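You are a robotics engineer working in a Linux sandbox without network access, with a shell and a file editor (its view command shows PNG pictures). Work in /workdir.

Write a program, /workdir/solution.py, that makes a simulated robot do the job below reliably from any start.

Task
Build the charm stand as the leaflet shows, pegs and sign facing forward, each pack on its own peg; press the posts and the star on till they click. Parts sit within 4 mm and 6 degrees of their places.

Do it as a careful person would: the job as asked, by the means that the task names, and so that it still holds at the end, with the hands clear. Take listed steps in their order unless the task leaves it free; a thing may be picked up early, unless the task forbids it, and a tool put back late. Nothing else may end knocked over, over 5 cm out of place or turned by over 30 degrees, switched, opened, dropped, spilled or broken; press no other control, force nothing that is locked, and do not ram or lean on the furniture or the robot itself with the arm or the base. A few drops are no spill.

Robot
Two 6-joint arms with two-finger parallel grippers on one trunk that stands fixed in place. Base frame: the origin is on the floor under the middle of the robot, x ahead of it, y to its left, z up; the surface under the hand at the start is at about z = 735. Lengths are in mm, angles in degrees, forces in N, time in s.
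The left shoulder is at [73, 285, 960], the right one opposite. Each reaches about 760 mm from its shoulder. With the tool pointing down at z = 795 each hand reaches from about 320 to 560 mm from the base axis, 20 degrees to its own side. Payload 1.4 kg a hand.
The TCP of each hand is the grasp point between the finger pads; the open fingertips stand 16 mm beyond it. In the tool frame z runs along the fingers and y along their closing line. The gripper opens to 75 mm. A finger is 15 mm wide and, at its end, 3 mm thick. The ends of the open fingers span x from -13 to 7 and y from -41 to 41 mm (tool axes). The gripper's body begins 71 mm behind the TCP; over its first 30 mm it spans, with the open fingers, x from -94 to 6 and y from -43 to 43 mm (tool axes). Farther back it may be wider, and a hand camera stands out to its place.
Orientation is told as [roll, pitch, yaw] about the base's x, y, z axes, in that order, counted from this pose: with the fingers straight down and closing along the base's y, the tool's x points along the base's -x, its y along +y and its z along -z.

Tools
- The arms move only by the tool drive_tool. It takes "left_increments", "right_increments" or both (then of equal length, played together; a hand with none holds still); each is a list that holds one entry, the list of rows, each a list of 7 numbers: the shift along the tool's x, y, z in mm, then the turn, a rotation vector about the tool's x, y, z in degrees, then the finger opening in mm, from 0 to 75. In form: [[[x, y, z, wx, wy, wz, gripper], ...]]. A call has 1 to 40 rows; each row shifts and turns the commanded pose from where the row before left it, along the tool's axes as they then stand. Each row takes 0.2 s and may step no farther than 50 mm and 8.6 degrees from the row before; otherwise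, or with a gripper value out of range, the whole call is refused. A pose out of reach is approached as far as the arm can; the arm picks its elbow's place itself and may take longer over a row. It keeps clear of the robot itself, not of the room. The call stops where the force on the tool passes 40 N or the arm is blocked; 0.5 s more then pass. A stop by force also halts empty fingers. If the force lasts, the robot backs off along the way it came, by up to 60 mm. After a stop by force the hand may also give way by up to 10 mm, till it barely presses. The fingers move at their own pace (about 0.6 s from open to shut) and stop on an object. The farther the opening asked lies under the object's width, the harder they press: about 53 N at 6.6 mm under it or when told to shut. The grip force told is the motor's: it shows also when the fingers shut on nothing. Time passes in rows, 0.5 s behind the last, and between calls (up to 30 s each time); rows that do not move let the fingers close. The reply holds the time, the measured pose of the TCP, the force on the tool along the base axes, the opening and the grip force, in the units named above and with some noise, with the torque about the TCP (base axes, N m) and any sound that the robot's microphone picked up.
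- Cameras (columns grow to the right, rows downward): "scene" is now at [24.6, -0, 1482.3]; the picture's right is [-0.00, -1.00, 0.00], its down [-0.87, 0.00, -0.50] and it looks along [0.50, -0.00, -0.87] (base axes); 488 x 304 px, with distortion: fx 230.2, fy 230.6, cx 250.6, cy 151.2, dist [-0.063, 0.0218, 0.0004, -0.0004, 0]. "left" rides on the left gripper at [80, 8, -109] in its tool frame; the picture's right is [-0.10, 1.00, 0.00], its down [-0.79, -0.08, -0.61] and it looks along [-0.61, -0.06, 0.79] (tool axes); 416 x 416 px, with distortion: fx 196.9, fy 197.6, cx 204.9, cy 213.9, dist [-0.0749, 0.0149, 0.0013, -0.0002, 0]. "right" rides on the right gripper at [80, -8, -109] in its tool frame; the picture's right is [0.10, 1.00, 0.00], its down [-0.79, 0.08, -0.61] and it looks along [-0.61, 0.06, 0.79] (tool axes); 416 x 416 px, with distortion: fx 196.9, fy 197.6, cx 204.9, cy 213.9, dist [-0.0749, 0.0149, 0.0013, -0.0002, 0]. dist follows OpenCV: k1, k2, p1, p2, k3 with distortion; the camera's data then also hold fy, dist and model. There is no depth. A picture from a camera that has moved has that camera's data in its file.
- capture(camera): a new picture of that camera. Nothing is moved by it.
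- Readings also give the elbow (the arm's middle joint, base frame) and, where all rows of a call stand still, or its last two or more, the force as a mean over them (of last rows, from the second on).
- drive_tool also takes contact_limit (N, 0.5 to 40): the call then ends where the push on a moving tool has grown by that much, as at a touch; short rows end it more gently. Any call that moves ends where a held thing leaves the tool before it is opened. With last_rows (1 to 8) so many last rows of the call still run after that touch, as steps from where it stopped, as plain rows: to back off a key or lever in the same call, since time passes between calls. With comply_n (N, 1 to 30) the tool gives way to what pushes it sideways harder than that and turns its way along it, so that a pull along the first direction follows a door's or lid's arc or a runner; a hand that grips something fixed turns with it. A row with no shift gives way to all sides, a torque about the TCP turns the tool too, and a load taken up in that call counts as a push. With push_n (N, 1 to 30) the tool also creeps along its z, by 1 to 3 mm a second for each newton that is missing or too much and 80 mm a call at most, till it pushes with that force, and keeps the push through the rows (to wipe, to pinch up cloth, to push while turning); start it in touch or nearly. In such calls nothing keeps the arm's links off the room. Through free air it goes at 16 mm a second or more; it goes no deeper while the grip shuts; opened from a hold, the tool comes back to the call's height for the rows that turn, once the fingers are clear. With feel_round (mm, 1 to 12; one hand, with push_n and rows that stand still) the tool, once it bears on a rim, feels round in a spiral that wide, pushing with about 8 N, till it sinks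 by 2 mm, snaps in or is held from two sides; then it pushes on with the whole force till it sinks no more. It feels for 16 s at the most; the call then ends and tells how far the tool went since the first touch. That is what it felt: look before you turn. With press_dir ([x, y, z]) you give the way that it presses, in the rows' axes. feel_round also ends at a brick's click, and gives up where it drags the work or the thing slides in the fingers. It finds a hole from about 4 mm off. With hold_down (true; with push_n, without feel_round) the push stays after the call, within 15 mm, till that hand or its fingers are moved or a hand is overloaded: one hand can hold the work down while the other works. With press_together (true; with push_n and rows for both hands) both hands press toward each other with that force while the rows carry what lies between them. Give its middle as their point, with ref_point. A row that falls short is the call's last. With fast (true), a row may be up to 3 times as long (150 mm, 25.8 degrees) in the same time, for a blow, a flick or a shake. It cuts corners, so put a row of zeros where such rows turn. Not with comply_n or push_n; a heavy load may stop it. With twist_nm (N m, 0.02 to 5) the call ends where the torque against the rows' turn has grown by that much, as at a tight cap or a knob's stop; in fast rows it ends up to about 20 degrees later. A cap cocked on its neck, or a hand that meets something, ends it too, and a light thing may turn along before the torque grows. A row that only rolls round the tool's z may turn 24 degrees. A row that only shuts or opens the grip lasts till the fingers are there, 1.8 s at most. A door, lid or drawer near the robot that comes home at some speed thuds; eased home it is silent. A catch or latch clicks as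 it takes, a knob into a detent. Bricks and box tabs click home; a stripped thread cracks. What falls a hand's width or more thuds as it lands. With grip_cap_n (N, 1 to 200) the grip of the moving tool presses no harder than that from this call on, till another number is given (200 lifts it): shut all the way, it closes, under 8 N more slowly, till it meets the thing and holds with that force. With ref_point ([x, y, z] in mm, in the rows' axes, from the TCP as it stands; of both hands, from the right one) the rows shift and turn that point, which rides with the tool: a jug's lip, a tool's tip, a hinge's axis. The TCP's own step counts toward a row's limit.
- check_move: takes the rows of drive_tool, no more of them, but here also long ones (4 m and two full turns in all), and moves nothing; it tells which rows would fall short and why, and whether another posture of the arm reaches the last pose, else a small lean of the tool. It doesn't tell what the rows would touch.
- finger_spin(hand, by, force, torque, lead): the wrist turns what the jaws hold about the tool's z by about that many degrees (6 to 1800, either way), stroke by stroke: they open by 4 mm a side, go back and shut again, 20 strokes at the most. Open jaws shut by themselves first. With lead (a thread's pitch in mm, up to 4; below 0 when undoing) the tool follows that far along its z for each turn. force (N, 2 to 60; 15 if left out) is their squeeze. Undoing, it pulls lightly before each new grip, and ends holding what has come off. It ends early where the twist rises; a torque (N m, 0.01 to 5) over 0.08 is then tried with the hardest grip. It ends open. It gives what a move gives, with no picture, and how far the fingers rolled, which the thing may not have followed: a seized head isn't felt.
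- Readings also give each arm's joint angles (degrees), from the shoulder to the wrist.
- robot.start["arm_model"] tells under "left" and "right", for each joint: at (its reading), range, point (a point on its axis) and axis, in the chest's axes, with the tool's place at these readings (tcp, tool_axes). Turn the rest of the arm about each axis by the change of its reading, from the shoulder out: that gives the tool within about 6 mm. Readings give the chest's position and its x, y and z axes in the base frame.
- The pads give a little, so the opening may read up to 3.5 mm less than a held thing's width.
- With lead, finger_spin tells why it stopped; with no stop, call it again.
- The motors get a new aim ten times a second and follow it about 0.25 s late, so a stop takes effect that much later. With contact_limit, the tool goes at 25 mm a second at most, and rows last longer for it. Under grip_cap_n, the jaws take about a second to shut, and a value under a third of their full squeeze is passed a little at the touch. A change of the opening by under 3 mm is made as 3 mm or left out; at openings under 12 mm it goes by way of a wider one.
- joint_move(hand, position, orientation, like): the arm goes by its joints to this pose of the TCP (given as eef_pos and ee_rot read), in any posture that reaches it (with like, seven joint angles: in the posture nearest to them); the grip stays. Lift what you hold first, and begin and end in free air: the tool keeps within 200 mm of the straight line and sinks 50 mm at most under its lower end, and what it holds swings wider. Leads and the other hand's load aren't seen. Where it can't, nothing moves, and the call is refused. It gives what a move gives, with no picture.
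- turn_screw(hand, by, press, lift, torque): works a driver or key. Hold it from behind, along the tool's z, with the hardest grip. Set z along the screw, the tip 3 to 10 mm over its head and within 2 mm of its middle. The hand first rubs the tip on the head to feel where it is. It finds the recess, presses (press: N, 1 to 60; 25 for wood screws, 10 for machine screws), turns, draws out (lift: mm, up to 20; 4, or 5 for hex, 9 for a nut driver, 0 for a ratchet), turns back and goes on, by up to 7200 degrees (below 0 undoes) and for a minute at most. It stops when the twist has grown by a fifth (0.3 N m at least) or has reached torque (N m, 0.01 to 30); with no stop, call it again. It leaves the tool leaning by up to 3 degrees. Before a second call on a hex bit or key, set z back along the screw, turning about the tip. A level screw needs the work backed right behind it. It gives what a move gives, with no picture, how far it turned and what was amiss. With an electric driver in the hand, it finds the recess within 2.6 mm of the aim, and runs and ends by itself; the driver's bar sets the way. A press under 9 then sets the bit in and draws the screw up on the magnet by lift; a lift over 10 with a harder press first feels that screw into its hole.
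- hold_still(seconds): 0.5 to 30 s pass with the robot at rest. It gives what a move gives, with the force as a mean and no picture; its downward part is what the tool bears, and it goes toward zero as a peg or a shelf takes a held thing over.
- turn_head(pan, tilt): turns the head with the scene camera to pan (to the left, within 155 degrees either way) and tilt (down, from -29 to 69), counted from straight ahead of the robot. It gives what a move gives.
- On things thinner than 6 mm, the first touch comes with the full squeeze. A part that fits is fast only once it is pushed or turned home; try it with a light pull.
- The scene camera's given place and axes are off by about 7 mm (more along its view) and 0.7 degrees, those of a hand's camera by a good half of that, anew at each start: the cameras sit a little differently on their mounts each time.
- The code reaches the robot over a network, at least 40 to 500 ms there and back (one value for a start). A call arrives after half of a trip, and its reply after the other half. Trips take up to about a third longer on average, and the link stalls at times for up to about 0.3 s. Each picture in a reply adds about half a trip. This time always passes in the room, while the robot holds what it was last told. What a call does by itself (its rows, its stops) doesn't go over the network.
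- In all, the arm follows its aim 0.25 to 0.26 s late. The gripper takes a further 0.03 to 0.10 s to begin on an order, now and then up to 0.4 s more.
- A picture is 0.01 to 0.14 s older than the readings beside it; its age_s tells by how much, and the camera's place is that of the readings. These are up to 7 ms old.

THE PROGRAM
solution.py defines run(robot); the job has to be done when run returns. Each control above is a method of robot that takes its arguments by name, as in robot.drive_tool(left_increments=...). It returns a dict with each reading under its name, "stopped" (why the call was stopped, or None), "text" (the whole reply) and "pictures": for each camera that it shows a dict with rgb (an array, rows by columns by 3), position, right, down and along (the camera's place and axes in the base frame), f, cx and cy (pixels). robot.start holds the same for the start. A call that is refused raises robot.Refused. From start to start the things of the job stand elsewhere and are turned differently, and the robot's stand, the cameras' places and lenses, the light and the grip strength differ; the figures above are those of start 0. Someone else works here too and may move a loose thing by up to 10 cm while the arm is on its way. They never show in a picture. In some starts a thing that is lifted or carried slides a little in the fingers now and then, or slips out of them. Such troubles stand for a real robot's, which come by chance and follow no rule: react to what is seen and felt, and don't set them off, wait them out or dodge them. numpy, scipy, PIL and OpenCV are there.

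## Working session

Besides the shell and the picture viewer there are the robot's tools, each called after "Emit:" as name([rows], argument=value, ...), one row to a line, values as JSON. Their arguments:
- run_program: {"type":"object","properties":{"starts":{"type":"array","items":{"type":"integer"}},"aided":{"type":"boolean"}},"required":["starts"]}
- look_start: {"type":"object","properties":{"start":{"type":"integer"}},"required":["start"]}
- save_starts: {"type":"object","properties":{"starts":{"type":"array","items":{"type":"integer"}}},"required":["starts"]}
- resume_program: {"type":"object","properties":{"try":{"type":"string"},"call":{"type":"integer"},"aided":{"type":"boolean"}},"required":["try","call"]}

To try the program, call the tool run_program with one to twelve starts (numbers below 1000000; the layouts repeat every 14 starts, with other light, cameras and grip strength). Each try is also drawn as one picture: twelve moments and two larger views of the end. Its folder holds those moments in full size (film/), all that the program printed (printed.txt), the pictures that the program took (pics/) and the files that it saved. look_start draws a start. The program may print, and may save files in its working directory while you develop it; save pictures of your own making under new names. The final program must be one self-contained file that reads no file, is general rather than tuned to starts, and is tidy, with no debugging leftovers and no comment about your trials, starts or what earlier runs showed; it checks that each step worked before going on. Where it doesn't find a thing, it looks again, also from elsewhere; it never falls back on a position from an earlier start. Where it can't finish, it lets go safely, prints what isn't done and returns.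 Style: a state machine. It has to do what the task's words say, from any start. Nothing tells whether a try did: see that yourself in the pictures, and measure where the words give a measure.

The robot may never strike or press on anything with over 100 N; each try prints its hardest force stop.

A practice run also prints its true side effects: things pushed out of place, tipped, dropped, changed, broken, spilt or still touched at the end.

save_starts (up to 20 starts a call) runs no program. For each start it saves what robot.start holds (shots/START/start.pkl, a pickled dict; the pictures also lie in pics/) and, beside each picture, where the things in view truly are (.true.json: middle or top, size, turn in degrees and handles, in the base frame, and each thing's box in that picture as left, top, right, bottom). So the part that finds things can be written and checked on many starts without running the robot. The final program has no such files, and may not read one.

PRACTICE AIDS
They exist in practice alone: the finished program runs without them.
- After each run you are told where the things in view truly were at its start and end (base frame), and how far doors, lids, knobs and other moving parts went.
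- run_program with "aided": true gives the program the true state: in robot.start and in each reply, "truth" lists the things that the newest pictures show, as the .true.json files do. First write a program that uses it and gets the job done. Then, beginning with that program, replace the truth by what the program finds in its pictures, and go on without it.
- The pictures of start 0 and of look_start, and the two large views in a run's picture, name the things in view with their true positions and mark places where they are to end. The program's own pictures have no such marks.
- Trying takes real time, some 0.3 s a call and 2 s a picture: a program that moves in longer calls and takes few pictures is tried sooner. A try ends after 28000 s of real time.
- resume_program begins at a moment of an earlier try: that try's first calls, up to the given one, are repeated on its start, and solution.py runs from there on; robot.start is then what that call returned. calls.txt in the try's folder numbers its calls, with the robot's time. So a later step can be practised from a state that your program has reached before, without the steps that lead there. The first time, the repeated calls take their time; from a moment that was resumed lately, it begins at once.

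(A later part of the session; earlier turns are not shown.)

```bash
cd /workdir && cat src/d_motion.py
```

```text
from c_belief import *  # dev


# ---------------------------------------------------------------- moving an arm

JOINT_STIFFNESS = np.array([6, 6, 6, 0.21, 0.21, 0.21])  # N m per degree that a joint is short of its command


class Setback(Exception):
    """Something did not go as planned; the state machine looks again and tries anew."""


def tool_axes(angles):
    """The tool's axes from its roll, pitch and yaw."""
    return Rotation.from_euler('xyz', angles, degrees=True).as_matrix() @ FINGERS_DOWN[:3, :3]


class Arm:
    """Drives one arm, keeps count of its commanded pose, and reports its readings to the belief."""

    def __init__(self, robot, belief, hand, sounds):
        self.robot, self.belief, self.hand, self.sounds = robot, belief, hand, sounds
        self.read(robot.start)
        self.asked = self.opening
        self.command, self.adrift = self.told, True

    def read(self, reply):
        """Joins the joints' and the tool's readings into one set of joint angles."""
        hand = self.hand
        joints = np.array(reply[f'{hand}_joint angles'], float)[[0, 1, 3, 4, 5, 6]]
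        tool, points, axes, _ = (value[0] for value in forward(hand, joints))
        turn = Rotation.from_matrix(tool_axes(reply[f'{hand}_ee_rot']) @ tool[:3, :3].T).as_rotvec()
        misfit = np.r_[reply[f'{hand}_eef_pos'] - tool[:3, 3], turn]
        slope = np.c_[np.cross(axes, tool[:3, 3] - points), axes].T * DEG
        self.joints = joints + slope.T @ np.linalg.solve(slope @ slope.T + spread(0.15, 0.06) / 0.035 ** 2, misfit)
        self.opening = reply[f'{hand}_gripper_width']
        self.bearing = reply[f'{hand}_wrist_force'][2]
        self.belief.read(hand, self.joints, self.opening)
        self.sounds.hear(reply)
        note_drive(self, reply)  # dev
        if reply.get('stopped'):
            self.command, self.adrift = self.told, True
            raise Setback(f'the {hand} arm was stopped: {reply["stopped"]}')

    @property
    def tool(self):
        """Where the tool truly is."""
        return self.belief.where(self.hand)

    @property
    def told(self):
        """Where the readings put the tool."""
        return forward(self.hand, self.joints).tool[0]

    def commands_for(self, tools):
        """The commands that bring the tool to these poses. They keep their lead, which makes up for the friction."""
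        return forward(self.hand, self.belief.joints_for(self.hand, tools)).tool @ inv(self.told) @ self.command

    def jump(self, command):
        """Commands a pose close by outright. That repeats better than rows, and tells where the command lies."""
        position = command[:3, 3].round(1)
        angles = Rotation.from_matrix(command[:3, :3] @ FINGERS_DOWN[:3, :3].T).as_euler('xyz', degrees=True).round(1)
        reply = self.robot.joint_move(hand=self.hand, position=position.tolist(), orientation=angles.tolist(),
                                      like=np.insert(inverse(self.hand, command)[0], 2, 0).tolist())
        self.command, self.adrift = frame(*tool_axes(angles).T, position), False
        self.read(reply)

    def drive(self, commands, still, **options):
        """Commands these poses one row after the other, and then `still` rows of rest."""
        rows, last = [], self.command
        for command in [*commands, *[None] * still]:
            twist = np.zeros(6) if command is None else twist_between(last, command)
            shift, turn = twist[:3].round(1), (twist[3:] / DEG).round(2)  # the robot takes no finer steps
            last = last @ pose(shift, turn)
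            rows.append(([*shift.tolist(), *turn.tolist(), self.asked], last))
        for first in range(0, len(rows), 40):
            some, poses = zip(*rows[first:first + 40])
            reply = self.robot.drive_tool(**{f'{self.hand}_increments': [list(some)]}, **options)
            self.command = poses[-1]
            self.read(reply)

    def follow(self, waypoints, pace=36.0, still=3):
        """Moves through joint waypoints, `pace` mm a row at the most, easing in and out."""
        fine = refined(np.vstack([inverse(self.hand, self.command), *waypoints]))
        tools = forward(self.hand, fine).tool
        shifts = np.linalg.norm(np.diff(tools[:, :3, 3], axis=0), axis=1)
        turns = Rotation.from_matrix(np.swapaxes(tools[:-1, :3, :3], 1, 2) @ tools[1:, :3, :3]).magnitude() / DEG
        way = np.r_[0, np.cumsum(np.maximum.reduce([shifts, 5 * turns, 4 * abs(np.diff(fine, axis=0)).max(1)]) + 1e-9)]
        for count in itertools.count(1):
            steps = np.minimum(np.minimum(np.arange(count) + 1, np.arange(count, 0, -1)) / 3, 1) * pace
            if steps.sum() >= way[-1]:
                break
        marks = np.cumsum(steps) / steps.sum() * way[-1]
        self.drive(forward(self.hand, np.array([np.interp(marks, way, column) for column in fine.T]).T).tool, still)

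    def slide(self, tool, still=1):
        """Moves the tool straight to a pose."""
        self.follow(inverse(self.hand, self.commands_for(line(self.tool, tool)[1:])), 14.0, still)

    def shift(self, by, still=1):
        self.slide(pose(by) @ self.tool, still)

    def step(self, by):
        """Shifts the tool by a few millimetres."""
        self.jump(self.commands_for(pose(by) @ self.tool)[0])

    def approach(self, tool, point, way, within, angle, along=1.3, run=8.0):
        """Comes to a pose along `way`, again and again, till a point of the tool ends on its line.

        Friction spoils small steps aside, but the same short run misses by much the same each time.
        """
        for attempt in range(14):
            here = place(self.tool, point)
            lag = place(tool, point) - here
            ahead = lag @ way
            aside = np.linalg.norm(lag - ahead * way)
            turn = Rotation.from_matrix(tool[:3, :3] @ self.tool[:3, :3].T).as_rotvec() / DEG
            ease = 1 + attempt / 10
            askew = np.linalg.norm(turn) > angle * ease
            note('   run', ahead, lag - ahead * way, turn, self.bearing)  # dev
            if abs(ahead) < along * ease and aside < within * ease and not askew:
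                return
            if ahead > run + 4 or aside > 4:
                self.slide(pose(-run * way) @ tool)
                continue
            gain = 1 if askew or ahead > run / 2 or aside > 1.5 else 0.6
            aim = pose(here + gain * lag, turn * askew) @ pose(-here) @ self.tool
            start, end = self.commands_for(np.array([pose(-run * way) @ aim, aim]))
            if ahead < run / 2 or aside > 1.5 or askew:
                self.drive([start], 1)
            self.jump(end)
        if np.linalg.norm(place(tool, point) - place(self.tool, point)) > 4:
            raise Setback(f'the {self.hand} arm does not get to its place')

    def press(self, point, force):
        """Presses straight down at a point. A plain step down would let the soft wrist push it aside."""
        _, points, axes, _ = (value[0] for value in self.belief.posture(self.hand, self.joints))
        torques = np.cross(axes, point - points) @ -Z * force / 1000
        self.follow([np.clip(self.joints + torques / JOINT_STIFFNESS, JOINT_LOW + 1, JOINT_HIGH - 1)], still=2)

    def relax(self):
        """Takes the command back to where the arm is, so that it bears on nothing."""
        self.follow([self.joints], still=1)

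    def set_fingers(self, opening, squeeze=200):
        self.asked = float(np.clip(opening, 0, 75))
        self.drive([], 2, grip_cap_n=squeeze)


class Sounds:
    """Counts the clicks of the snap fits: a snap as one goes home, a pop as one is torn out."""

    def __init__(self):
        self.snaps = self.pops = 0

    def hear(self, reply):
        heard = str(reply.get('heard') or '')
        self.snaps += heard.count('snap')
        self.pops += heard.count('pop')
```

```bash
cd /workdir && cat src/e_plan.py
```

```text
from d_motion import *  # dev


# ---------------------------------------------------------------- planning

Grip = namedtuple('Grip', 'tool width cost')
# A place where a part is taken or left, the way it comes by, and the foot's pose if it is pressed on there.
Spot = namedtuple('Spot', 'at way obstacles footing', defaults=[None])
Access = namedtuple('Access', 'hand grip at back opening cost')


def grips_round(point, closing, width, best_pitch, cost=0.0, pad=(-3, 0, 5), lowest=None):
    """Grips that close along a level line through a point of a part, with the fingers from any side.

    With `lowest`, the fingers come from above and their tips end at that height.
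    """
    grips = []
    pitches = np.arange(-180, 180, 7.5) if lowest is None else np.arange(-45, 76, 7.5)
    for y, pitch in itertools.product((closing, -closing), pitches):
        z = turns_about(y, [-pitch])[0] @ -Z
        tool = frame(np.cross(y, z), y, z, point) @ pose(-np.array(pad, float))
        if lowest is not None:
            tool[2, 3] += lowest - place(tool, [(6.5, 0, 16), (-3.8, 0, 16)])[:, 2].min()
        grips.append(Grip(tool, width, cost + min(abs(pitch - best_pitch), 60) / 30))
    return grips


GRIPS = {
    'post': [grip for closing in (X, Y) for grip in grips_round((0, 0, 42), closing, 22, 25)
             + grips_round((0, 0, 56), closing, 22, 25, 0.5) + grips_round((0, 0, 0), closing, 10, 25, 2, lowest=70)],
    'pack': grips_round((0, 0, 22), Y, 40, 35) + grips_round((0, 0, 32), Y, 40, 35, 0.5)
            + grips_round((-2, 0, 34), Y, 40, 20, 1.2, (-1, 0, 10))
            + grips_round((0, 0, 31), X, 18, 20, 1) + grips_round((0, 0, 0), X, 2.6, 20, 2.5, lowest=47),
    'rail': [grip for y in (-33, 33) for grip in grips_round((0, y, 0), X, 22, 30, 0, (0, 0, 10), lowest=3)]
            + grips_round((0, 33, 7), X, 22, 180, 1, (0, 0, 12)),
    'sign': [grip for y, cost in ((0, 0), (-30, 1.5), (30, 1.5)) for grip in grips_round((0, y, 21), X, 20, 30, cost)]
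            + [grip for closing in turns_about(Z, np.arange(0, 180, 30)) @ Y
               for grip in grips_round((0, 0, 0), closing, 5.4, 55, 3, (3.5, 0, 12), lowest=SIGN_TOP + 1.7)],
    'star': grips_round((0, 0, 0), X, 8, 30, 0, lowest=15) + grips_round((0, 0, 25), Y, 32.4, 30, 0.5),
}
SYMMETRIES = {'post': [pose(turn=angle * Z) for angle in (0, 90, 180, 270)]}
PARKED = {hand: pose((230, 480 * side, 970)) @ FINGERS_DOWN for hand, side in SIDES.items()}
LIFT = 30 * Z
KEEP_OUT = Body().block(circle(130), -250, 100).done()
OVER_ALL = POST_TOP + 12  # what travels this high passes over any loose part, seen or not


def alike(part, at):
    """The poses that look the same as this one."""
    return [at @ turn for turn in SYMMETRIES.get(part.kind, [np.eye(4)])]


class Planner:
    """Finds grips, places to set a part down, and ways for the arms that touch nothing."""

    def __init__(self, belief):
        self.belief = belief
        self.failures = []

    def obstacles(self, *without):
        return [(part.body, self.belief.where(part)) for part in self.belief.known()
                if part not in without] + [(PLATFORM, np.eye(4))]

    def room(self, hand, tools):
        return joint_room(self.belief.joints_for(hand, tools, rough=True))

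    def clearance(self, hand, tools, opening, obstacles, enough=15.0):
        """The least gap that the gripper and the forearm leave to the obstacles."""
        gripper = gripper_body(hand, opening)
        points = self.belief.posture(hand, self.belief.joints_for(hand, tools, rough=True)).points
        forearm = np.concatenate([np.linspace(points[:, 2], points[:, 3], 6), points[None, :, 4]]).reshape(-1, 3)
        least = enough
        for body, at in obstacles:
            least = min(gap(gripper, tools, body, at, least), body.distance(place(inv(at), forearm)).min() - 50)
            if least < 0:
                break
        return least

    @staticmethod
    def headroom(hand, tools):
        """The fingertips' height over the table, or that of the camera less a margin."""
        corners = gripper_body(hand, 30).corners
        return np.minimum(place(tools, np.vstack(corners[:6]))[..., 2].min(-1),
                          place(tools, np.vstack(corners[6:]))[..., 2].min(-1) - 6) - TABLE

    def strain(self, hand, tools, footing=None):
        """A cost for tool poses near the arm's limits or like one that failed; infinite for those out of reach."""
        tools = np.reshape(tools, (-1, 4, 4))
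        joints = self.belief.joints_for(hand, tools, rough=True)
        room = joint_room(joints)
        cost = np.maximum(12 - room, 0) / 5
        for failed in (tool for name, tool in self.failures if name == hand):
            cost += 1.5 * ((np.linalg.norm(tools[:, :3, 3] - failed[:3, 3], axis=1) < 25)
                           & ((tools[:, :3, :3] * failed[:3, :3]).sum((1, 2)) > 1 + 2 * np.cos(12 * DEG)))
        if footing is not None:
            # The soft wrist presses along the line from itself to the fingers; off the foot, that tips the stand.
            push = unit(tools[:, :3, 3] - self.belief.posture(hand, joints).points[:, 3])
            lands = place(inv(footing), tools[:, :3, 3] + push * (tools[:, 2:3, 3] - TABLE) / np.maximum(-push[:, 2:], 0.1))
            cost += np.maximum(abs(lands[:, :2]) - (40, 120), 0).max(1) / 20 + 6 * (1 + push[:, 2])
        return np.where((room > 2) & (self.headroom(hand, tools) > 2), cost, np.inf)

    def access(self, hand, part, grip, spot):
        """How a grip on a part can be taken or given up at a spot; None if it can't."""
        tool = spot.at @ grip.tool
        carried = line(tool, pose(spot.way) @ tool, 15)
        strain = self.strain(hand, tool, spot.footing)[0]
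        if np.isinf(strain) or self.room(hand, carried).min() < 1:
            return None
        loaded = self.clearance(hand, carried, grip.width, spot.obstacles)
        if loaded < 3:
            return None
        best = None
        for spare, (along, up) in itertools.product((20, 12, 8), ((40, 15), (0, 45), (45, 0))):
            back, opening = up * Z - along * tool[:3, 2], min(grip.width + spare, 75)
            empty = line(tool, pose(back) @ tool, 12)
            if self.room(hand, empty).min() < 1 or gap(gripper_body(hand, opening), empty, part.body, spot.at, 2) < 1:
                continue
            free = min(loaded, self.clearance(hand, empty, opening, spot.obstacles, loaded))
            cost = grip.cost + strain + max(10 - free, 0) / 3 + (20 - spare) ** 2 / 100
            if free >= 2.5 and (best is None or cost < best.cost):
                best = Access(hand, grip, spot.at, back, opening, cost)
                if free >= min(loaded, 10):
                    break
        return best

    def candidates(self, part, spot):
        """The cost of each of a part's grips for each hand, judged by reach alone."""
        grips = GRIPS[part.kind]
        tools, costs = spot.at @ np.array([grip.tool for grip in grips]), np.array([grip.cost for grip in grips])
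        return np.array([costs + self.strain(hand, tools, spot.footing) for hand in SIDES])

    def accesses(self, part, spots, most):
        """The best few ways to hold a part at any of these spots."""
        found = []
        for spot, hand, grip in cheapest(np.array([self.candidates(part, spot) for spot in spots]), 300):
            access = self.access(list(SIDES)[hand], part, GRIPS[part.kind][grip], spots[spot])
            if access and len(found := found + [access]) == most:
                break
        return sorted(found, key=lambda access: access.cost)

    def direct(self, part, start, goal):
        """The best pair of accesses that takes a part from one spot to another in one grip."""
        goals = [goal._replace(at=at) for at in alike(part, goal.at)]
        costs = self.candidates(part, start) + np.array([self.candidates(part, spot) for spot in goals])
        best, least = None, np.inf
        for spot, hand, grip in cheapest(costs, 150):
            if costs[spot, hand, grip] >= least - 0.3:
                break
            hand, grip = list(SIDES)[hand], GRIPS[part.kind][grip]
            take = self.access(hand, part, grip, start)
            leave = take and self.access(hand, part, grip, goals[spot])
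            if leave and take.cost + leave.cost < least:
                best, least = (take, leave), take.cost + leave.cost
        return best

    def free_places(self, part, obstacles, near):
        """Upright poses on the bare table, with a cost for being crowded or far off."""
        yaws = range(0, 360, 20) if part.kind == 'post' else range(-60, 61, 20)
        places = np.array([pose((x, y, TABLE), yaw * Z) for x in range(240, 620, 30) for y in range(-510, 511, 30)
                           for yaw in yaws])
        rims = part.body.rims[part.body.rims[:, 2] < 12]
        points = place(places, rims[::max(len(rims) // 40, 1)])
        room = np.full(len(places), 60.0)
        for body, at in obstacles:
            close = body.distance(place(inv(at), places[:, :3, 3])) < part.body.radius + 60
            if close.any():
                room[close] = np.minimum(room[close], body.distance(place(inv(at), points[close])).min(1))
        cost = (60 - room) / 25 + np.linalg.norm(places[:, :3, 3] - near[:3, 3], axis=1) / 200
        return places[room > 18], cost[room > 18]

    def put_aside(self, part, takes, obstacles, onward=(), later=()):
        """One of `takes` and an access that sets the part down, where a grip of `onward` can take it again."""
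        places, crowding = self.free_places(part, [*obstacles, *later], self.belief.where(part))
        if not takes or not len(places):
            return None
        first = np.array([take.cost + self.strain(take.hand, places @ take.grip.tool) for take in takes])
        second = np.array([end.cost + self.strain(end.hand, places @ end.grip.tool) for end in onward] or [0 * crowding])
        costs = first + second.min(0) + crowding
        best, least, again = None, np.inf, {}
        for take, index in cheapest(costs, 400):
            if costs[take, index] > least - 0.5:
                break
            if onward and index not in again:
                options = (self.access(onward[i].hand, part, onward[i].grip, Spot(places[index], LIFT, later))
                           for i, in cheapest(second[:, index], 2))
                again[index] = next(filter(None, options), None)
            if onward and not again[index]:
                continue
            leave = self.access(takes[take].hand, part, takes[take].grip, Spot(places[index], LIFT, obstacles))
            if leave:
                cost = costs[take, index] + sum(one.cost - one.grip.cost for one in (leave, again.get(index)) if one) / 2
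                if cost < least:
                    best, least = (takes[take], leave), cost
        return best

    def relay(self, part, start, goal, later):
        """A pair of accesses that sets a part down where another grip can take it on to its goal."""
        onward = self.accesses(part, [goal._replace(at=at) for at in alike(part, goal.at)], 6)
        return onward and self.put_aside(part, self.accesses(part, [start], 10), start.obstacles, onward, later)

    def route(self, hand, goal, opening):
        """Joint waypoints to a tool pose, lifted and drawn in as far as it takes to pass clear."""
        belief = self.belief
        held = [part for part in belief.known() if part.carrier == hand]
        other = other_hand(hand)
        obstacles = self.obstacles(*held) + [(gripper_body(other, belief.opening[other]), belief.where(other))]

        def height(tools):
            return min([self.headroom(hand, tools).min()]
                       + [place(tools @ part.local, part.body.rims[::7])[..., 2].min() - TABLE for part in held])

        def free(tools):
            return min(self.clearance(hand, tools, opening, obstacles, 25), height(tools) + 8,
                       *(gap(part.body, tools @ part.local, body, at, 25) for part in held for body, at in obstacles))

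        def detours(tool):
            """Joint paths out from a pose that are no tighter than the pose itself, with their lengths."""
            inward = unit(((60, 300 * SIDES[hand], 0) - tool[:3, 3]) * (1, 1, 0))
            ways = [(0, belief.joints_for(hand, tool))]
            for up, back in itertools.product((0, 30, 60, 100, 150, 220), (0, 50, 110)):
                tools = line(tool, pose(up * Z + back * inward) @ tool, 12)
                if up + back and self.room(hand, tools[1:]).min() > 1 and free(tools[1:]) > tightest:
                    ways.append((np.hypot(up, 1.5 * back), belief.joints_for(hand, tools)))
            return ways

        def swept(first, last):
            return belief.posture(hand, refined(np.array([first, last]))).tool

        start = belief.where(hand)
        tightest = min(free(start[None]), free(goal[None]), 15) - 1.5
        outs, backs = detours(start), detours(goal)
        best, widest = None, 0
        for (_, out), (_, back) in sorted(itertools.product(outs, backs), key=lambda pair: pair[0][0] + pair[1][0]):
            tools = swept(out[-1], back[-1])
            away = np.minimum(*(np.linalg.norm((tools[:, :3, 3] - end[:3, 3])[:, :2], axis=1) for end in (start, goal))) > 35
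            width = max(height(tools[away]) - OVER_ALL + 20, 8) if away.any() else 25
            if width > widest and away.any():
                width = min(width, free(tools[away]))
            if width > widest and (away.all() or free(tools[~away]) > tightest):
                best, widest = np.r_[out[1:], back[::-1]], width
                if width >= 20:
                    break
        for margin in (16, 8):
            if widest < margin - 3:
                found = self.ramble(*([path for _, path in ways] for ways in (outs, backs)),
                                    lambda first, last: free(swept(first, last)) > margin)
                best, widest = (best, widest) if found is None else (found, margin)
        if widest < 4:
            raise Setback(f'no clear way for the {hand} arm')
        return best

    def ramble(self, outs, backs, clear):
        """Joins two sets of joint paths by growing them toward random postures; None if they don't meet."""
        ends = np.array([path[-1] for path in outs + backs])
        low, high = np.maximum(ends.min(0) - 15, JOINT_LOW + 4), np.minimum(ends.max(0) + 15, JOINT_HIGH - 4)
        for via in self.belief.random.uniform(low, high, (120, 6)):
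            nearest = [min(paths, key=lambda path: np.linalg.norm(path[-1] - via)) for paths in (outs, backs)]
            reached = [clear(via, via) and clear(path[-1], via) for path in nearest]
            if all(reached):
                return np.r_[nearest[0][1:], [via], nearest[1][::-1]]
            for paths, path, grown in zip((outs, backs), nearest, reached):
                paths += [np.r_[path, [via]]] * bool(grown)
        return None


def cheapest(costs, most):
    """Indices of the lowest finite costs, in order."""
    order = np.argsort(costs, axis=None)[:most]
    return zip(*np.unravel_index(order[np.isfinite(costs.ravel()[order])], costs.shape))
```

```bash
cd /workdir && sed -n 1,330p src/f_job.py
```

```text
from e_plan import *  # dev


# ---------------------------------------------------------------- the stand

Seat = namedtuple('Seat', 'kind colour tier y')
PACK_ROWS = ('red', 'yellow', 'blue'), ('pink', 'purple', 'green')
STEPS = [step for tier, row in enumerate(PACK_ROWS) for step in (
    [Seat('post', 'wood', tier, y) for y in (STUD_APART, -STUD_APART)],
    [Seat('rail', 'white', tier, 0)],
    [Seat('pack', colour, tier, y) for colour, y in zip(row, (PEG_APART, 0, -PEG_APART))])]
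STEPS += [[Seat('sign', 'teal', 1, 0)], [Seat('star', 'gold', 1, 0)]]
SEATS = [seat for step in STEPS for seat in step]

PACK_FORWARD, PACK_DROP = 30.5, HOLE_TOP - PEG_RADIUS * 2 ** 0.5 - PEG_HEIGHT
PACK_LIFT = 4.5  # this high over its hanging place, a pack has the peg in the middle of its hole

# How a part goes on: how far it slides, the points that have to meet, the angle kept, and how well it then sits.
Joint = namedtuple('Joint', 'depth points angle play')
HOLES = np.array([(0, STUD_APART, 0), (0, -STUD_APART, 0)])
JOINTS = {'post': Joint(14, np.zeros((1, 3)), 1.0, spread(0.15, 0.1)),
          'rail': Joint(28, HOLES, 0.3, spread(0.4, (0.1, 2, 0.15))),
          'pack': Joint(-PEG_TIP - PACK_FORWARD, np.array([(PACK_DROP + PEG_HEIGHT - PACK_LIFT) * Z]), 1.5, spread(1.5, 1.5)),
          'sign': Joint(14, HOLES, 0.3, spread(0.4, (0.1, 1, 0.15))),
          'star': Joint(8, np.zeros((1, 3)), 1.0, spread(0.3, (0.3, 0.3, 2)))}

FACING_YAWS = {'foot': range(-40, 41, 8), 'leaflet': range(-30, 31, 6), 'sign': range(-88, 89, 8),
               'rail': range(-88, 89, 8), 'pack': range(-90, 90, 15), 'post': range(-45, 45, 15),
               'star': range(-90, 90, 30)}
TOPPLES = {'post': [90 * Y], 'pack': [90 * Y, -90 * Y, 90 * X, -90 * X], 'rail': [180 * X, 90 * Y],
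           'sign': [90 * Y, -90 * Y], 'star': [103 * Y]}
SWEEP = [np.array((x, y, TABLE)) for x in (380, 580) for y in (0, -200, 200, -420, 420)]


def seat_on_foot(seat):
    """A part's place on the finished stand, in the foot's frame."""
    rail = FOOT_TOP + seat.tier * (POST_SHOULDER + RAIL_TOP) + POST_SHOULDER
    z = {'post': rail - POST_SHOULDER, 'rail': rail, 'pack': rail - PACK_DROP, 'sign': rail + RAIL_TOP,
         'star': rail + RAIL_TOP + SIGN_TOP}[seat.kind]
    return pose((STUD_BACK - PACK_FORWARD * (seat.kind == 'pack'), seat.y, z))


def takes(seat, part):
    return (seat.kind, seat.colour) == (part.kind, part.colour)


def last_step(part):
    return max(index for index, step in enumerate(STEPS) if any(takes(seat, part) for seat in step))


def describe(seat):
    side = {1: 'left ', 0: '', -1: 'right '}[int(np.sign(seat.y))]
    name = {'pack': f'{seat.colour} pack', 'sign': 'sign', 'star': 'star'}
    return name.get(seat.kind, f'{("lower", "upper")[seat.tier]} {side}{seat.kind}')


# ---------------------------------------------------------------- the job

Move = namedtuple('Move', 'part seat take leave')
MOST_SETBACKS, MOST_MOVES = 16, 70
STIFFNESS = 6.0  # N per mm, of an arm that bears on something


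class Job:
    """The state machine: each state is a method that returns the next one."""

    def __init__(self, robot):
        self.robot = robot
        self.foot = Part('foot', 'wood')
        order = ['sign', 'rail', 'pack', 'post', 'star']
        self.parts = [self.foot, Part('leaflet', 'white')] + sorted(
            (Part(seat.kind, seat.colour) for seat in SEATS), key=lambda part: order.index(part.kind))
        self.belief = Belief(self.parts)
        self.planner = Planner(self.belief)
        self.arms = {hand: Arm(robot, self.belief, hand) for hand in SIDES}
        self.move = self.escape = None
        self.hints, self.within_reach = {}, set()
        self.setbacks = self.moves = self.tries = 0

    @property
    def built(self):
        return {part.seat: part for part in self.parts if part.seat}

    @property
    def arm(self):
        return self.arms[self.move.take.hand]

    def missing(self):
        return [part for part in self.parts if part.local is None and part.kind != 'leaflet']

    # -- looking

    def slid(self, part, shift, turn):
        return {part: level_doubt(part, self.belief.where(part), shift, turn)} if part.local is not None else {}

    def look(self, camera, jumps=None, fingers=False):
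        """Takes a picture and follows the parts in it; one that has left its place is sought near by, or lost."""
        belief, jumps = self.belief, jumps or {}
        picture = belief.prepare(self.robot.capture(camera=camera)['pictures'][camera], camera)
        note_before(self, picture, jumps)  # dev
        if fingers:
            belief.fit_fingers(picture)
        belief.track_all(picture, jumps)
        note_picture(self, picture)  # dev
        for part in belief.known():
            unseen = part.fit is not None and part.misses > 0 and not convincing(part.fit)
            gone = unseen and part.fit.share > 0.6 and (part.fit.colour < 0.12 or part.misses > 2 or part in jumps)
            if gone and (part.carrier is None or part.seat and part.kind == 'pack'):
                if not self.seek(picture, part, belief.middle(part)) and part is not self.foot:
                    self.lose(part)
        return picture

    def lose(self, part):
        note('LOST', part)  # dev
        self.hints[part] = self.belief.middle(part)
        self.belief.forget(part)

    def seek(self, picture, part, near=None, toppled=False):
        """Seeks a part in a picture and takes it into the belief if it is there."""
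        def inside(points):
            on_table = (points[:, 0] > 150) & (points[:, 0] < 900) & (abs(points[:, 1]) < 660)
            return on_table if near is None else on_table & (np.linalg.norm((points - near)[:, :2], axis=1) < 170)

        rests = [(np.eye(4), FACING_YAWS[part.kind])]
        if toppled:
            step = FACING_YAWS[part.kind].step
            rests += [(part.body.resting(turn), range(0, 360, step)) for turn in TOPPLES.get(part.kind, [])]
        fit, at = self.belief.find(picture, part, rests, inside)
        note('seek', part, fit and (fit.edges, fit.colour, fit.share), at)  # dev
        if not convincing(fit) or fit.edges < 0.55:
            return False
        self.belief.put(part, None, at, level_doubt(part, at, 30, 5))
        if part.kind != 'leaflet':
            self.belief.absorb_found(picture, part, fit)
        part.seat, part.fit = None, fit
        self.within_reach = set() if part is self.foot else self.within_reach - {part}
        return True

    def look_at_work(self):
        """Finds the held part in the fingers, where it may have slid, and the stand, which may have been pushed."""
        part, _, take, _ = self.move
        for shift, turn in ((4, 6), (12, 25)):
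            in_grip = doubt_along(inv(part.local), (shift, 0.5, shift), (turn / 5, turn, turn / 5))
            self.look(take.hand, {part: in_grip, **self.slid(self.foot, 10, 4)})
            if convincing(part.fit):
                return
        raise Setback(f'the {part} does not show in the hand')

    # -- going places

    def go(self, hand, tool, short=0):
        """Takes a hand to a pose, or till it is `short` of it, with the other hand out of the way."""
        arm = self.arms[hand]
        self.park(other_hand(hand))
        path = self.planner.route(hand, tool, max(arm.asked, arm.opening))
        if short:
            path = refined(np.vstack([arm.joints, path]))
            far = np.linalg.norm(self.belief.posture(hand, path).tool[:, :3, 3] - tool[:3, 3], axis=1) > short
            path = path[1:np.flatnonzero(np.r_[True, far])[-1]]
        if len(path):
            arm.follow(path)

    def park(self, hand):
        arm = self.arms[hand]
        if abs(arm.joints - inverse(hand, PARKED[hand])[0]).max() > 12:
            arm.follow(self.planner.route(hand, PARKED[hand], arm.opening))
        if arm.adrift:
            arm.anchor()

    def view(self, hand, target, pitch, yaw, distance=320):
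        """Takes a hand to where its camera sees a point past the fingers; tells whether there was such a place."""
        options = sorted(itertools.product((0, 12, -12, 25, 38), (0, 20, -20, 40, -40), (0, 70)),
                         key=lambda option: abs(option[0]) + abs(option[1]) / 2 + option[2] / 5)
        for more_pitch, more_yaw, farther in options:
            turn = pose(target, (yaw + more_yaw) * Z) @ pose(turn=-(pitch + more_pitch) * Y) @ FINGERS_DOWN
            tool = turn @ pose(-CAMERA_MOUNTS[hand][:3, 3] - unit(np.array([-0.3, 0, 0.95])) * (distance + farther))
            if (self.planner.room(hand, tool)[0] > 6 and self.planner.headroom(hand, tool) > OVER_ALL - 20
                    and self.planner.clearance(hand, tool[None], 75, self.planner.obstacles(), 45) >= 45):
                self.arms[hand].asked = 75
                self.go(hand, tool)
                return True
        return False

    # -- places

    def goal(self, seat):
        """Where a part is to go: by the part that it hangs or sits on, or else by the foot."""
        mate = {'pack': Seat('rail', 'white', seat.tier, 0), 'star': Seat('sign', 'teal', 1, 0)}.get(seat.kind)
        if mate not in self.built:
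            return self.belief.where(self.foot) @ seat_on_foot(seat)
        at = self.belief.where(self.built[mate]) @ inv(seat_on_foot(mate)) @ seat_on_foot(seat)
        if seat.kind == 'pack':
            peg = (PACK_DROP + PEG_HEIGHT) * Z
            return pose(place(at, peg) - peg, yaw_of(at) * Z)
        return at

    def way(self, kind):
        """The straight way by which a part leaves its seat."""
        if kind == 'pack':
            return PACK_LIFT * Z - (JOINTS[kind].depth + 20) * self.belief.where(self.foot)[:3, 0]
        return (JOINTS[kind].depth + 18) * Z

    def spot_of(self, part):
        at = self.belief.where(part)
        on_seat = any(takes(seat, part) and apart(seat_on_foot(seat), part.local)[0] < 30 for seat in SEATS)
        return Spot(at, self.way(part.kind) if part.carrier and on_seat else LIFT, self.planner.obstacles(part))

    def spot_for(self, seat, part):
        footing = self.belief.where(self.foot) if seat.kind in ('post', 'star') else None
        return Spot(self.goal(seat), self.way(seat.kind), self.planner.obstacles(part), footing)

    def obstacles_at(self, index, part):
        """What will stand round a part when the step of that number comes."""
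        foot = self.belief.where(self.foot)
        used = [other for other in self.belief.known() if other.loose and last_step(other) < index]
        return self.planner.obstacles(part, *used) + [(BODIES[seat.kind], foot @ seat_on_foot(seat))
                                                      for step in STEPS[:index] for seat in step if seat not in self.built]

    def target(self):
        """The held part's goal as it is now believed, turned as the move has it."""
        part, seat, _, leave = self.move
        return min(alike(part, self.goal(seat)), key=lambda at: apart(at, leave.at)[1]) if seat else leave.at

    def tool_for(self, offset):
        return pose(offset) @ self.target() @ inv(self.move.part.local)

    def misfit(self):
        """From the held part's goal to the part, at each point where they have to meet."""
        part = self.move.part
        points = JOINTS[part.kind].points
        return place(self.belief.where(part), points) - place(self.target(), points)

    # -- choosing a move

    def shut_in(self, part):
        """Whether the growing stand will keep the hands from a part."""
        if part not in self.within_reach:
            near = gap(part.body, self.belief.where(part), self.foot.body, self.belief.where(self.foot), 150) < 150
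            spot = self.spot_of(part)._replace(obstacles=self.obstacles_at(last_step(part), part))
            if near and not any(take.cost < 5 for take in self.planner.accesses(part, [spot], 3)):
                return True
            self.within_reach.add(part)
        return False

    def relay(self, part, seat, index):
        later = self.obstacles_at(index, part)
        plan = self.planner.relay(part, self.spot_of(part), self.spot_for(seat, part)._replace(obstacles=later), later)
        return plan and Move(part, None, *plan)

    def rescues(self, pairs, index):
        """Moves that bring out parts of later steps while the stand is still low."""
        for part in self.belief.known():
            if part.loose and last_step(part) > index and all(part is not wanted for _, wanted in pairs) and self.shut_in(part):
                yield self.relay(part, next(seat for seat in STEPS[last_step(part)] if takes(seat, part)), last_step(part))

    def seatings(self, pairs, index):
        for seat, part in pairs:
            plan = self.planner.direct(part, self.spot_of(part), self.spot_for(seat, part))
            yield plan and Move(part, seat, *plan)

    def relays(self, pairs, index):
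        return (self.relay(part, seat, index) for seat, part in pairs)

    def clearings(self, pairs, index):
        """Moves that take away a part that stands in the way."""
        for (seat, part), other in itertools.product(pairs, self.belief.known()):
            spots = [self.spot_of(part), self.spot_for(seat, part)]
            if other.loose and other is not part and any(
                    gap(part.body, spot.at, other.body, self.belief.where(other), 120) < 120 for spot in spots):
                start = self.spot_of(other)
                room = [(KEEP_OUT, pose(spot.at[:3, 3])) for spot in spots] + self.obstacles_at(len(STEPS), other)
                plan = self.planner.put_aside(other, self.planner.accesses(other, [start], 6), start.obstacles, later=room)
                yield plan and Move(other, None, *plan)

    # -- states: finding things

    def begin(self):
        self.robot.turn_head(pan=0, tilt=55)
        for hand, arm in self.arms.items():
            arm.follow(inverse(hand, line(forward(hand, arm.joints).tool[0], PARKED[hand], 40)))
            arm.anchor()
        picture = self.look('scene')
        for part in self.parts:
            self.seek(picture, part)
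        note_picture(self, picture)  # dev
        return self.calibrate

    def calibrate(self):
        """Looks at the parts with each hand from several sides, which shows how the arms and cameras truly sit."""
        foot = self.belief.where(self.foot)[:3, 3] if self.foot.local is not None else SWEEP[0]
        for hand, side in SIDES.items():
            places = [self.belief.where(part)[:3, 3] for part in self.belief.known() if part.loose]
            middle = np.mean([at for at in places if side * (at[1] - foot[1]) > 0] or [foot], 0)
            for target, pitch, yaw in ((foot + 40 * side * Y, 20, -20 * side), ((foot + middle) / 2, 35, -40 * side),
                                       (middle, 15, -75 * side), (middle, 35, 10 * side)):
                if self.view(hand, target, pitch, yaw):
                    picture = self.look(hand, fingers=True)
                    for part in self.missing():
                        self.seek(picture, part)
        return self.choose

    def survey(self):
        """Looks over the table from the head, for whatever has moved or is missing."""
        for hand in SIDES:
            self.park(hand)
        picture = self.look('scene', self.slid(self.foot, 10, 4))
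        for part in self.missing():
            if self.seek(picture, part, toppled=True):
                self.hints[part] = self.belief.middle(part)
        return self.search

    def search(self):
        """Looks closely at where missing parts seem to be, and then all over the table."""
        for target in [*self.hints.values(), *SWEEP]:
            wanted = [part for part in self.parts if part in self.hints or part in self.missing()]
            hand = 'left' if target[1] > 0 else 'right'
            if wanted and (self.view(hand, target, 20, -20 * SIDES[hand], 280) or self.view(hand := other_hand(hand), target, 20, 0)):
                picture = self.look(hand)
                for part in wanted:
                    if self.seek(picture, part, target, toppled=True):
                        self.hints.pop(part, None)
        self.hints = {}
        if self.missing():
            self.setbacks += 4
        return self.plan

    def choose(self):
        self.move, self.escape, self.tries = None, None, 0
        return self.survey if self.hints or self.missing() and self.setbacks < MOST_SETBACKS else self.plan
```

```bash
cd /workdir && sed -n 330,630p src/f_job.py
```

```text
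    def plan(self):
        """Picks the next move: a part to its seat if that can be done, else one that makes it possible."""
        index = next((index for index, step in enumerate(STEPS) if not set(step) <= set(self.built)), None)
        if index is None:
            return self.review
        self.moves += 1
        if self.foot.local is None or self.moves > MOST_MOVES or self.setbacks >= MOST_SETBACKS:
            return self.finish
        seats = [seat for seat in STEPS[index] if seat not in self.built]
        pairs = [(seat, part) for seat in (seats[:1] if seats[0].kind == 'post' else seats)
                 for part in self.belief.known() if part.loose and takes(seat, part)]

        def cost(move):
            urgent = move.seat and (move.part.carrier or last_step(move.part) > index and self.shut_in(move.part))
            return move.take.cost + move.leave.cost - 10 * bool(urgent)

        for moves in (self.rescues, self.seatings, self.relays, self.clearings):
            self.move = min(filter(None, moves(pairs, index)), key=cost, default=None)
            if self.move:
                note('move', self.move.part, self.move.seat, self.move.take, self.move.leave)  # dev
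                return self.reach
        return self.finish

    # -- states: one move

    def reach(self):
        """Brings the hand before the part, and looks twice on the way whether it still stands as planned."""
        part, _, take, _ = self.move
        self.arm.asked = take.opening
        for short in (90, 0):
            self.go(take.hand, pose(take.back) @ self.belief.where(part) @ take.grip.tool, short)
            self.look(take.hand, self.slid(part, 4, 8))
            if self.hints:
                return self.choose
            distance, angle = apart(self.belief.where(part), take.at)
            if distance > 5 or angle > 6:
                return self.choose
        if not convincing(part.fit):
            self.hints[part] = self.belief.middle(part)
            raise Setback(f'the {part} does not show where it was')
        return self.grasp

    def grasp(self):
        part, _, take, _ = self.move
        belief, arm = self.belief, self.arm
        way, self.escape = self.spot_of(part).way, arm.tool
        arm.creep(belief.where(part) @ take.grip.tool, np.zeros(3), -unit(take.back), 1.0, 1.5)
        arm.set_fingers(0, 20 if part.kind == 'pack' else 200)
        note('closed', arm.opening)  # dev
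        if not take.grip.width - 4 < arm.opening < take.grip.width + 3:
            self.hints[part] = belief.middle(part)
            raise Setback(f'the fingers missed the {part}')
        belief.hand_over(part, take.hand)
        belief.loosen(part, doubt_along(take.grip.tool, (0.7, 2, 0.7), (2, 1, 2)))
        belief.tie(part, take.hand, inv(take.grip.tool), (50, 0.7, 50), (1.5, 50, 1.5), take.grip.tool)
        self.escape = pose(way) @ arm.tool
        arm.shift(way[2] * Z)
        if way[:2].any():
            arm.slide(self.escape)
        return self.carry

    def carry(self):
        """Takes the part to where its last straight way begins, and checks that the grip still suits the goal."""
        part, seat, take, leave = self.move
        self.escape = None
        self.go(take.hand, self.tool_for(self.way(part.kind) if seat else LIFT))
        self.escape = self.arm.tool
        self.belief.loosen(part, doubt_along(inv(part.local), (0.4, 0.2, 0.4), (0.3, 0.6, 0.3)))
        self.look_at_work()
        for planned, true in ((leave.grip.tool, inv(part.local)), (leave.at, self.target())):
            distance, angle = apart(planned, true)
            if distance > 6 or angle > 4:
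                return self.rethink
        return self.set_down if seat is None else self.hang if part.kind == 'pack' else self.fit_on

    def rethink(self):
        """Plans anew for the held part, with the grip as it truly is."""
        part, seat, take, _ = self.move
        take = take._replace(grip=take.grip._replace(tool=inv(part.local)))
        self.moves += 1
        leave = None
        if seat and self.moves < MOST_MOVES:
            spot = self.spot_for(seat, part)
            options = (self.planner.access(take.hand, part, take.grip, spot._replace(at=at)) for at in alike(part, spot.at))
            leave = min(filter(None, options), key=lambda access: access.cost, default=None)
        if leave is None:
            later = self.obstacles_at(last_step(part), part)
            plan = self.planner.put_aside(part, [take], self.planner.obstacles(part), later=later)
            if plan is None or self.moves > MOST_MOVES + 3:
                return self.abandon
            seat, leave = None, plan[1]
        self.move = Move(part, seat, take, leave)
        note('rethink', part, seat, leave)  # dev
        return self.carry

    def line_up(self, offset, way, within):
        """Brings the held part along `way` to its goal, shifted by `offset`, till a picture agrees."""
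        part = self.move.part
        joint = JOINTS[part.kind]
        for attempt in range(4):
            if attempt:
                self.arm.shift(-8 * way)
            self.arm.creep(self.tool_for(offset), place(part.local, joint.points.mean(0)), way, within / 2, joint.angle)
            self.look_at_work()
            miss = self.misfit() - offset
            aside = np.linalg.norm(miss - np.outer(miss @ way, way), axis=1).max()
            note('line_up', miss.ravel(), twist_between(self.target(), self.belief.where(part))[3:] / DEG)  # dev
            if aside < within * (1 + attempt / 4) and apart(self.target(), self.belief.where(part))[1] < 3:
                return
        raise Setback(f'the {part} does not line up')

    def lower(self, height, free, push, step):
        """Lowers the held part straight, till it is that high over its goal, clicks, or bears `push` more than `free`.

        Returns its height, less what the arm gives under the load.
        """
        arm = self.arm
        for _ in range(25):
            over, load = self.misfit()[:, 2].mean(), arm.bearing - free
            note('lower', self.misfit().ravel(), load)  # dev
            if over < height + 0.5 or load > push or 'snap' in arm.heard:
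                break
            arm.shift(-np.clip(over - height, 1.5, step) * Z)
        return over + max(load, 0) / STIFFNESS

    def fit_on(self):
        """Lowers a post, a rail, the sign or the star onto what it fits."""
        part, arm = self.move.part, self.arm
        depth = JOINTS[part.kind].depth
        self.line_up((depth + 3.5) * Z, -Z, 1.2)
        arm.heard, free = '', arm.bearing
        self.belief.loosen(self.foot, self.slid(self.foot, 1.5, 0.5)[self.foot])
        if self.lower(depth - 7 if part.kind in ('rail', 'sign') else 1, free, 8, 3) > depth - 3:
            raise Setback(f'the {part} does not go on')
        if part.kind in ('rail', 'sign'):
            self.look_at_work()
            if self.misfit()[:, 2].max() > depth - 3:
                raise Setback(f'one end of the {part} does not go on')
            self.lower(0.5, free, 6, 4)
        else:
            self.lower(-12, free, 28, 2)
            if 'snap' not in arm.heard:
                raise Setback(f'the {part} does not click')
        if arm.bearing > free + 6:
            arm.shift((arm.bearing - free) / STIFFNESS * Z)
            note('eased', self.misfit().ravel(), arm.bearing - free)  # dev
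        return self.let_go

    def hang(self):
        """Threads a pack onto its peg and lowers it."""
        part, seat, _, _ = self.move
        arm, depth = self.arm, JOINTS['pack'].depth
        peg = self.belief.where(self.built[Seat('rail', 'white', seat.tier, 0)])[:3, 0]
        hole = place(part.local, JOINTS['pack'].points[0])
        self.line_up(PACK_LIFT * Z - (depth + 5) * peg, peg, 1.4)
        stand = self.belief.where(self.foot)
        arm.creep(self.tool_for(PACK_LIFT * Z - 11 * peg), hole, peg, 1.2, 2.5, 5)
        self.belief.loosen(self.foot, self.slid(self.foot, 1.5, 0.5)[self.foot])
        self.look_at_work()
        note('threaded', self.misfit().ravel(), apart(stand, self.belief.where(self.foot)))  # dev
        if self.misfit()[0] @ peg < -depth + 5:
            raise Setback(f'the {part} is not on its peg')
        arm.creep(self.tool_for(2 * Z), place(part.local, JOINTS['pack'].points[0]), peg, 1.2, 2.5, 5)
        note('hung', self.misfit().ravel())  # dev
        return self.let_go

    def set_down(self):
        part, arm = self.move.part, self.arm
        arm.creep(self.tool_for(4 * Z), part.local[:3, 3], -Z, 2.0, JOINTS[part.kind].angle + 0.3)
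        arm.heard = ''
        self.lower(-0.5, arm.bearing, 4, 2)
        return self.let_go

    def let_go(self):
        part, seat, take, leave = self.move
        belief, arm = self.belief, self.arm
        at, goal = belief.where(part), seat and self.goal(seat)
        arm.set_fingers(leave.opening)
        belief.let_wander(take.hand, 0.7)
        if seat:
            belief.put(part, self.foot, inv(belief.where(self.foot)) @ goal, JOINTS[part.kind].play + spread(0.5, 0.3))
            belief.loosen(self.foot, self.slid(self.foot, 2, 0.7)[self.foot])
            for other in self.built.values():
                if other.kind in ('rail', 'pack') and other.seat.tier == seat.tier - (part.kind == 'post'):
                    belief.loosen(other, JOINTS[other.kind].play / 2)
        else:
            at = level(part.body, at, leave.at)
            belief.put(part, None, at, level_doubt(part, at, 2, 3))
            self.within_reach.add(part)
        self.escape = pose(leave.back) @ arm.tool
        arm.slide(self.escape, 2)
        return self.check

    def check(self):
        """Looks whether the part sits where it was let go."""
        part, seat, take, _ = self.move
        self.escape = None
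        self.look(take.hand, {part: spread(4, 5), **self.slid(self.foot, 10, 4)} if seat else self.slid(part, 5, 8))
        if seat and not convincing(part.fit):
            if self.view(take.hand, self.belief.middle(part), 35, -20 * SIDES[take.hand], 260):
                self.look(take.hand, {part: spread(8, 10), **self.slid(self.foot, 10, 4)})
            if not convincing(part.fit):
                self.lose(part)
        if seat and part.carrier is self.foot and self.sits(part, seat):
            part.seat = seat
            if part.kind == 'post':
                self.belief.tie(part, self.foot, seat_on_foot(seat), 0.15, 0.1)
        return self.choose

    def sits(self, part, seat):
        points = np.r_[JOINTS[part.kind].points, [part.body.centre]]
        miss = np.linalg.norm(place(part.local, points) - place(seat_on_foot(seat), points), axis=1).max()
        note('sits', part, miss, part.local[:3, 3] - seat_on_foot(seat)[:3, 3], twist_between(seat_on_foot(seat), part.local)[3:] / DEG)  # dev
        return miss < 3.7 and apart(part.local, seat_on_foot(seat))[1] < 5.5

    # -- states: troubles and the end

    def recover(self):
        """Backs out after a setback, and goes on with what is in the hand or looks over the table."""
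        self.setbacks += 1
        if self.move is None:
            return self.survey if self.setbacks < MOST_SETBACKS else self.finish
        (part, seat, take, leave), arm = self.move, self.arm
        escape, self.escape = self.escape, None
        self.tries += 1
        if part.carrier == take.hand and arm.opening < take.grip.width - 4.5:
            self.lose(part)
        holding = part.carrier == take.hand
        self.planner.failures.append((take.hand, (leave if holding else take).at @ take.grip.tool))
        if not holding:
            arm.set_fingers(take.opening)
        if escape is not None:
            arm.slide(escape)
        if not holding:
            self.move, self.tries = None, 0
            return self.survey if self.setbacks < MOST_SETBACKS else self.finish
        if arm.adrift:
            arm.anchor()
        if self.tries > 4:
            return self.abandon
        if self.tries > 2 or self.setbacks >= MOST_SETBACKS:
            self.move = Move(part, None, take, leave)
        self.look_at_work()
        return self.rethink

    def abandon(self):
        """Lowers what the hand holds, where it is, till it touches, and lets go."""
        part, arm = self.move.part, self.arm
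        start, free = arm.tool, arm.bearing
        for _ in range(50):
            lowest = place(self.belief.where(part), part.body.rims)[:, 2].min() - TABLE
            if arm.bearing > free + 7 or min(lowest, self.planner.headroom(arm.hand, arm.tool) - 3) < 1:
                break
            arm.shift(-np.clip(lowest / 3, 2, 6) * Z)
        self.lose(part)
        arm.set_fingers(arm.opening + 16)
        arm.slide(start)
        return self.choose if self.setbacks < MOST_SETBACKS else self.finish

    def review(self):
        """Looks at the finished stand from the front; a part that is off its seat is put on again."""
        middle = place(self.belief.where(self.foot), (0, 0, 110))
        for hand, side in SIDES.items():
            if self.view(hand, middle, 35, -25 * side, 300):
                self.look(hand, {**{part: spread(3, 4) for part in self.built.values()}, **self.slid(self.foot, 10, 4)})
                break
        for seat, part in self.built.items():
            if not self.sits(part, seat) and part.kind == 'pack':
                part.seat = None
        return self.finish if len(self.built) == len(SEATS) else self.choose

    def finish(self):
        self.move = None
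        for hand in SIDES:
            self.park(hand)

    def run(self):
        state = self.begin
        while state and self.setbacks < MOST_SETBACKS + 5:
            try:
                note('STATE', state.__name__)  # dev
                state = state()
            except (Setback, self.robot.Refused) as setback:
                print(f'Setback: {setback}.')
                note('SETBACK', setback)  # dev
                state = self.recover
        left = [describe(seat) for seat in SEATS if seat not in self.built or not self.sits(self.built[seat], seat)]
        print('Not done: ' + ', '.join(left) + '.' if left else 'The stand is built.')


def run(robot):
    robot = start_notes(robot)  # dev
    try:  # dev
        Job(robot).run()
    finally:  # dev
        end_notes()  # dev
```

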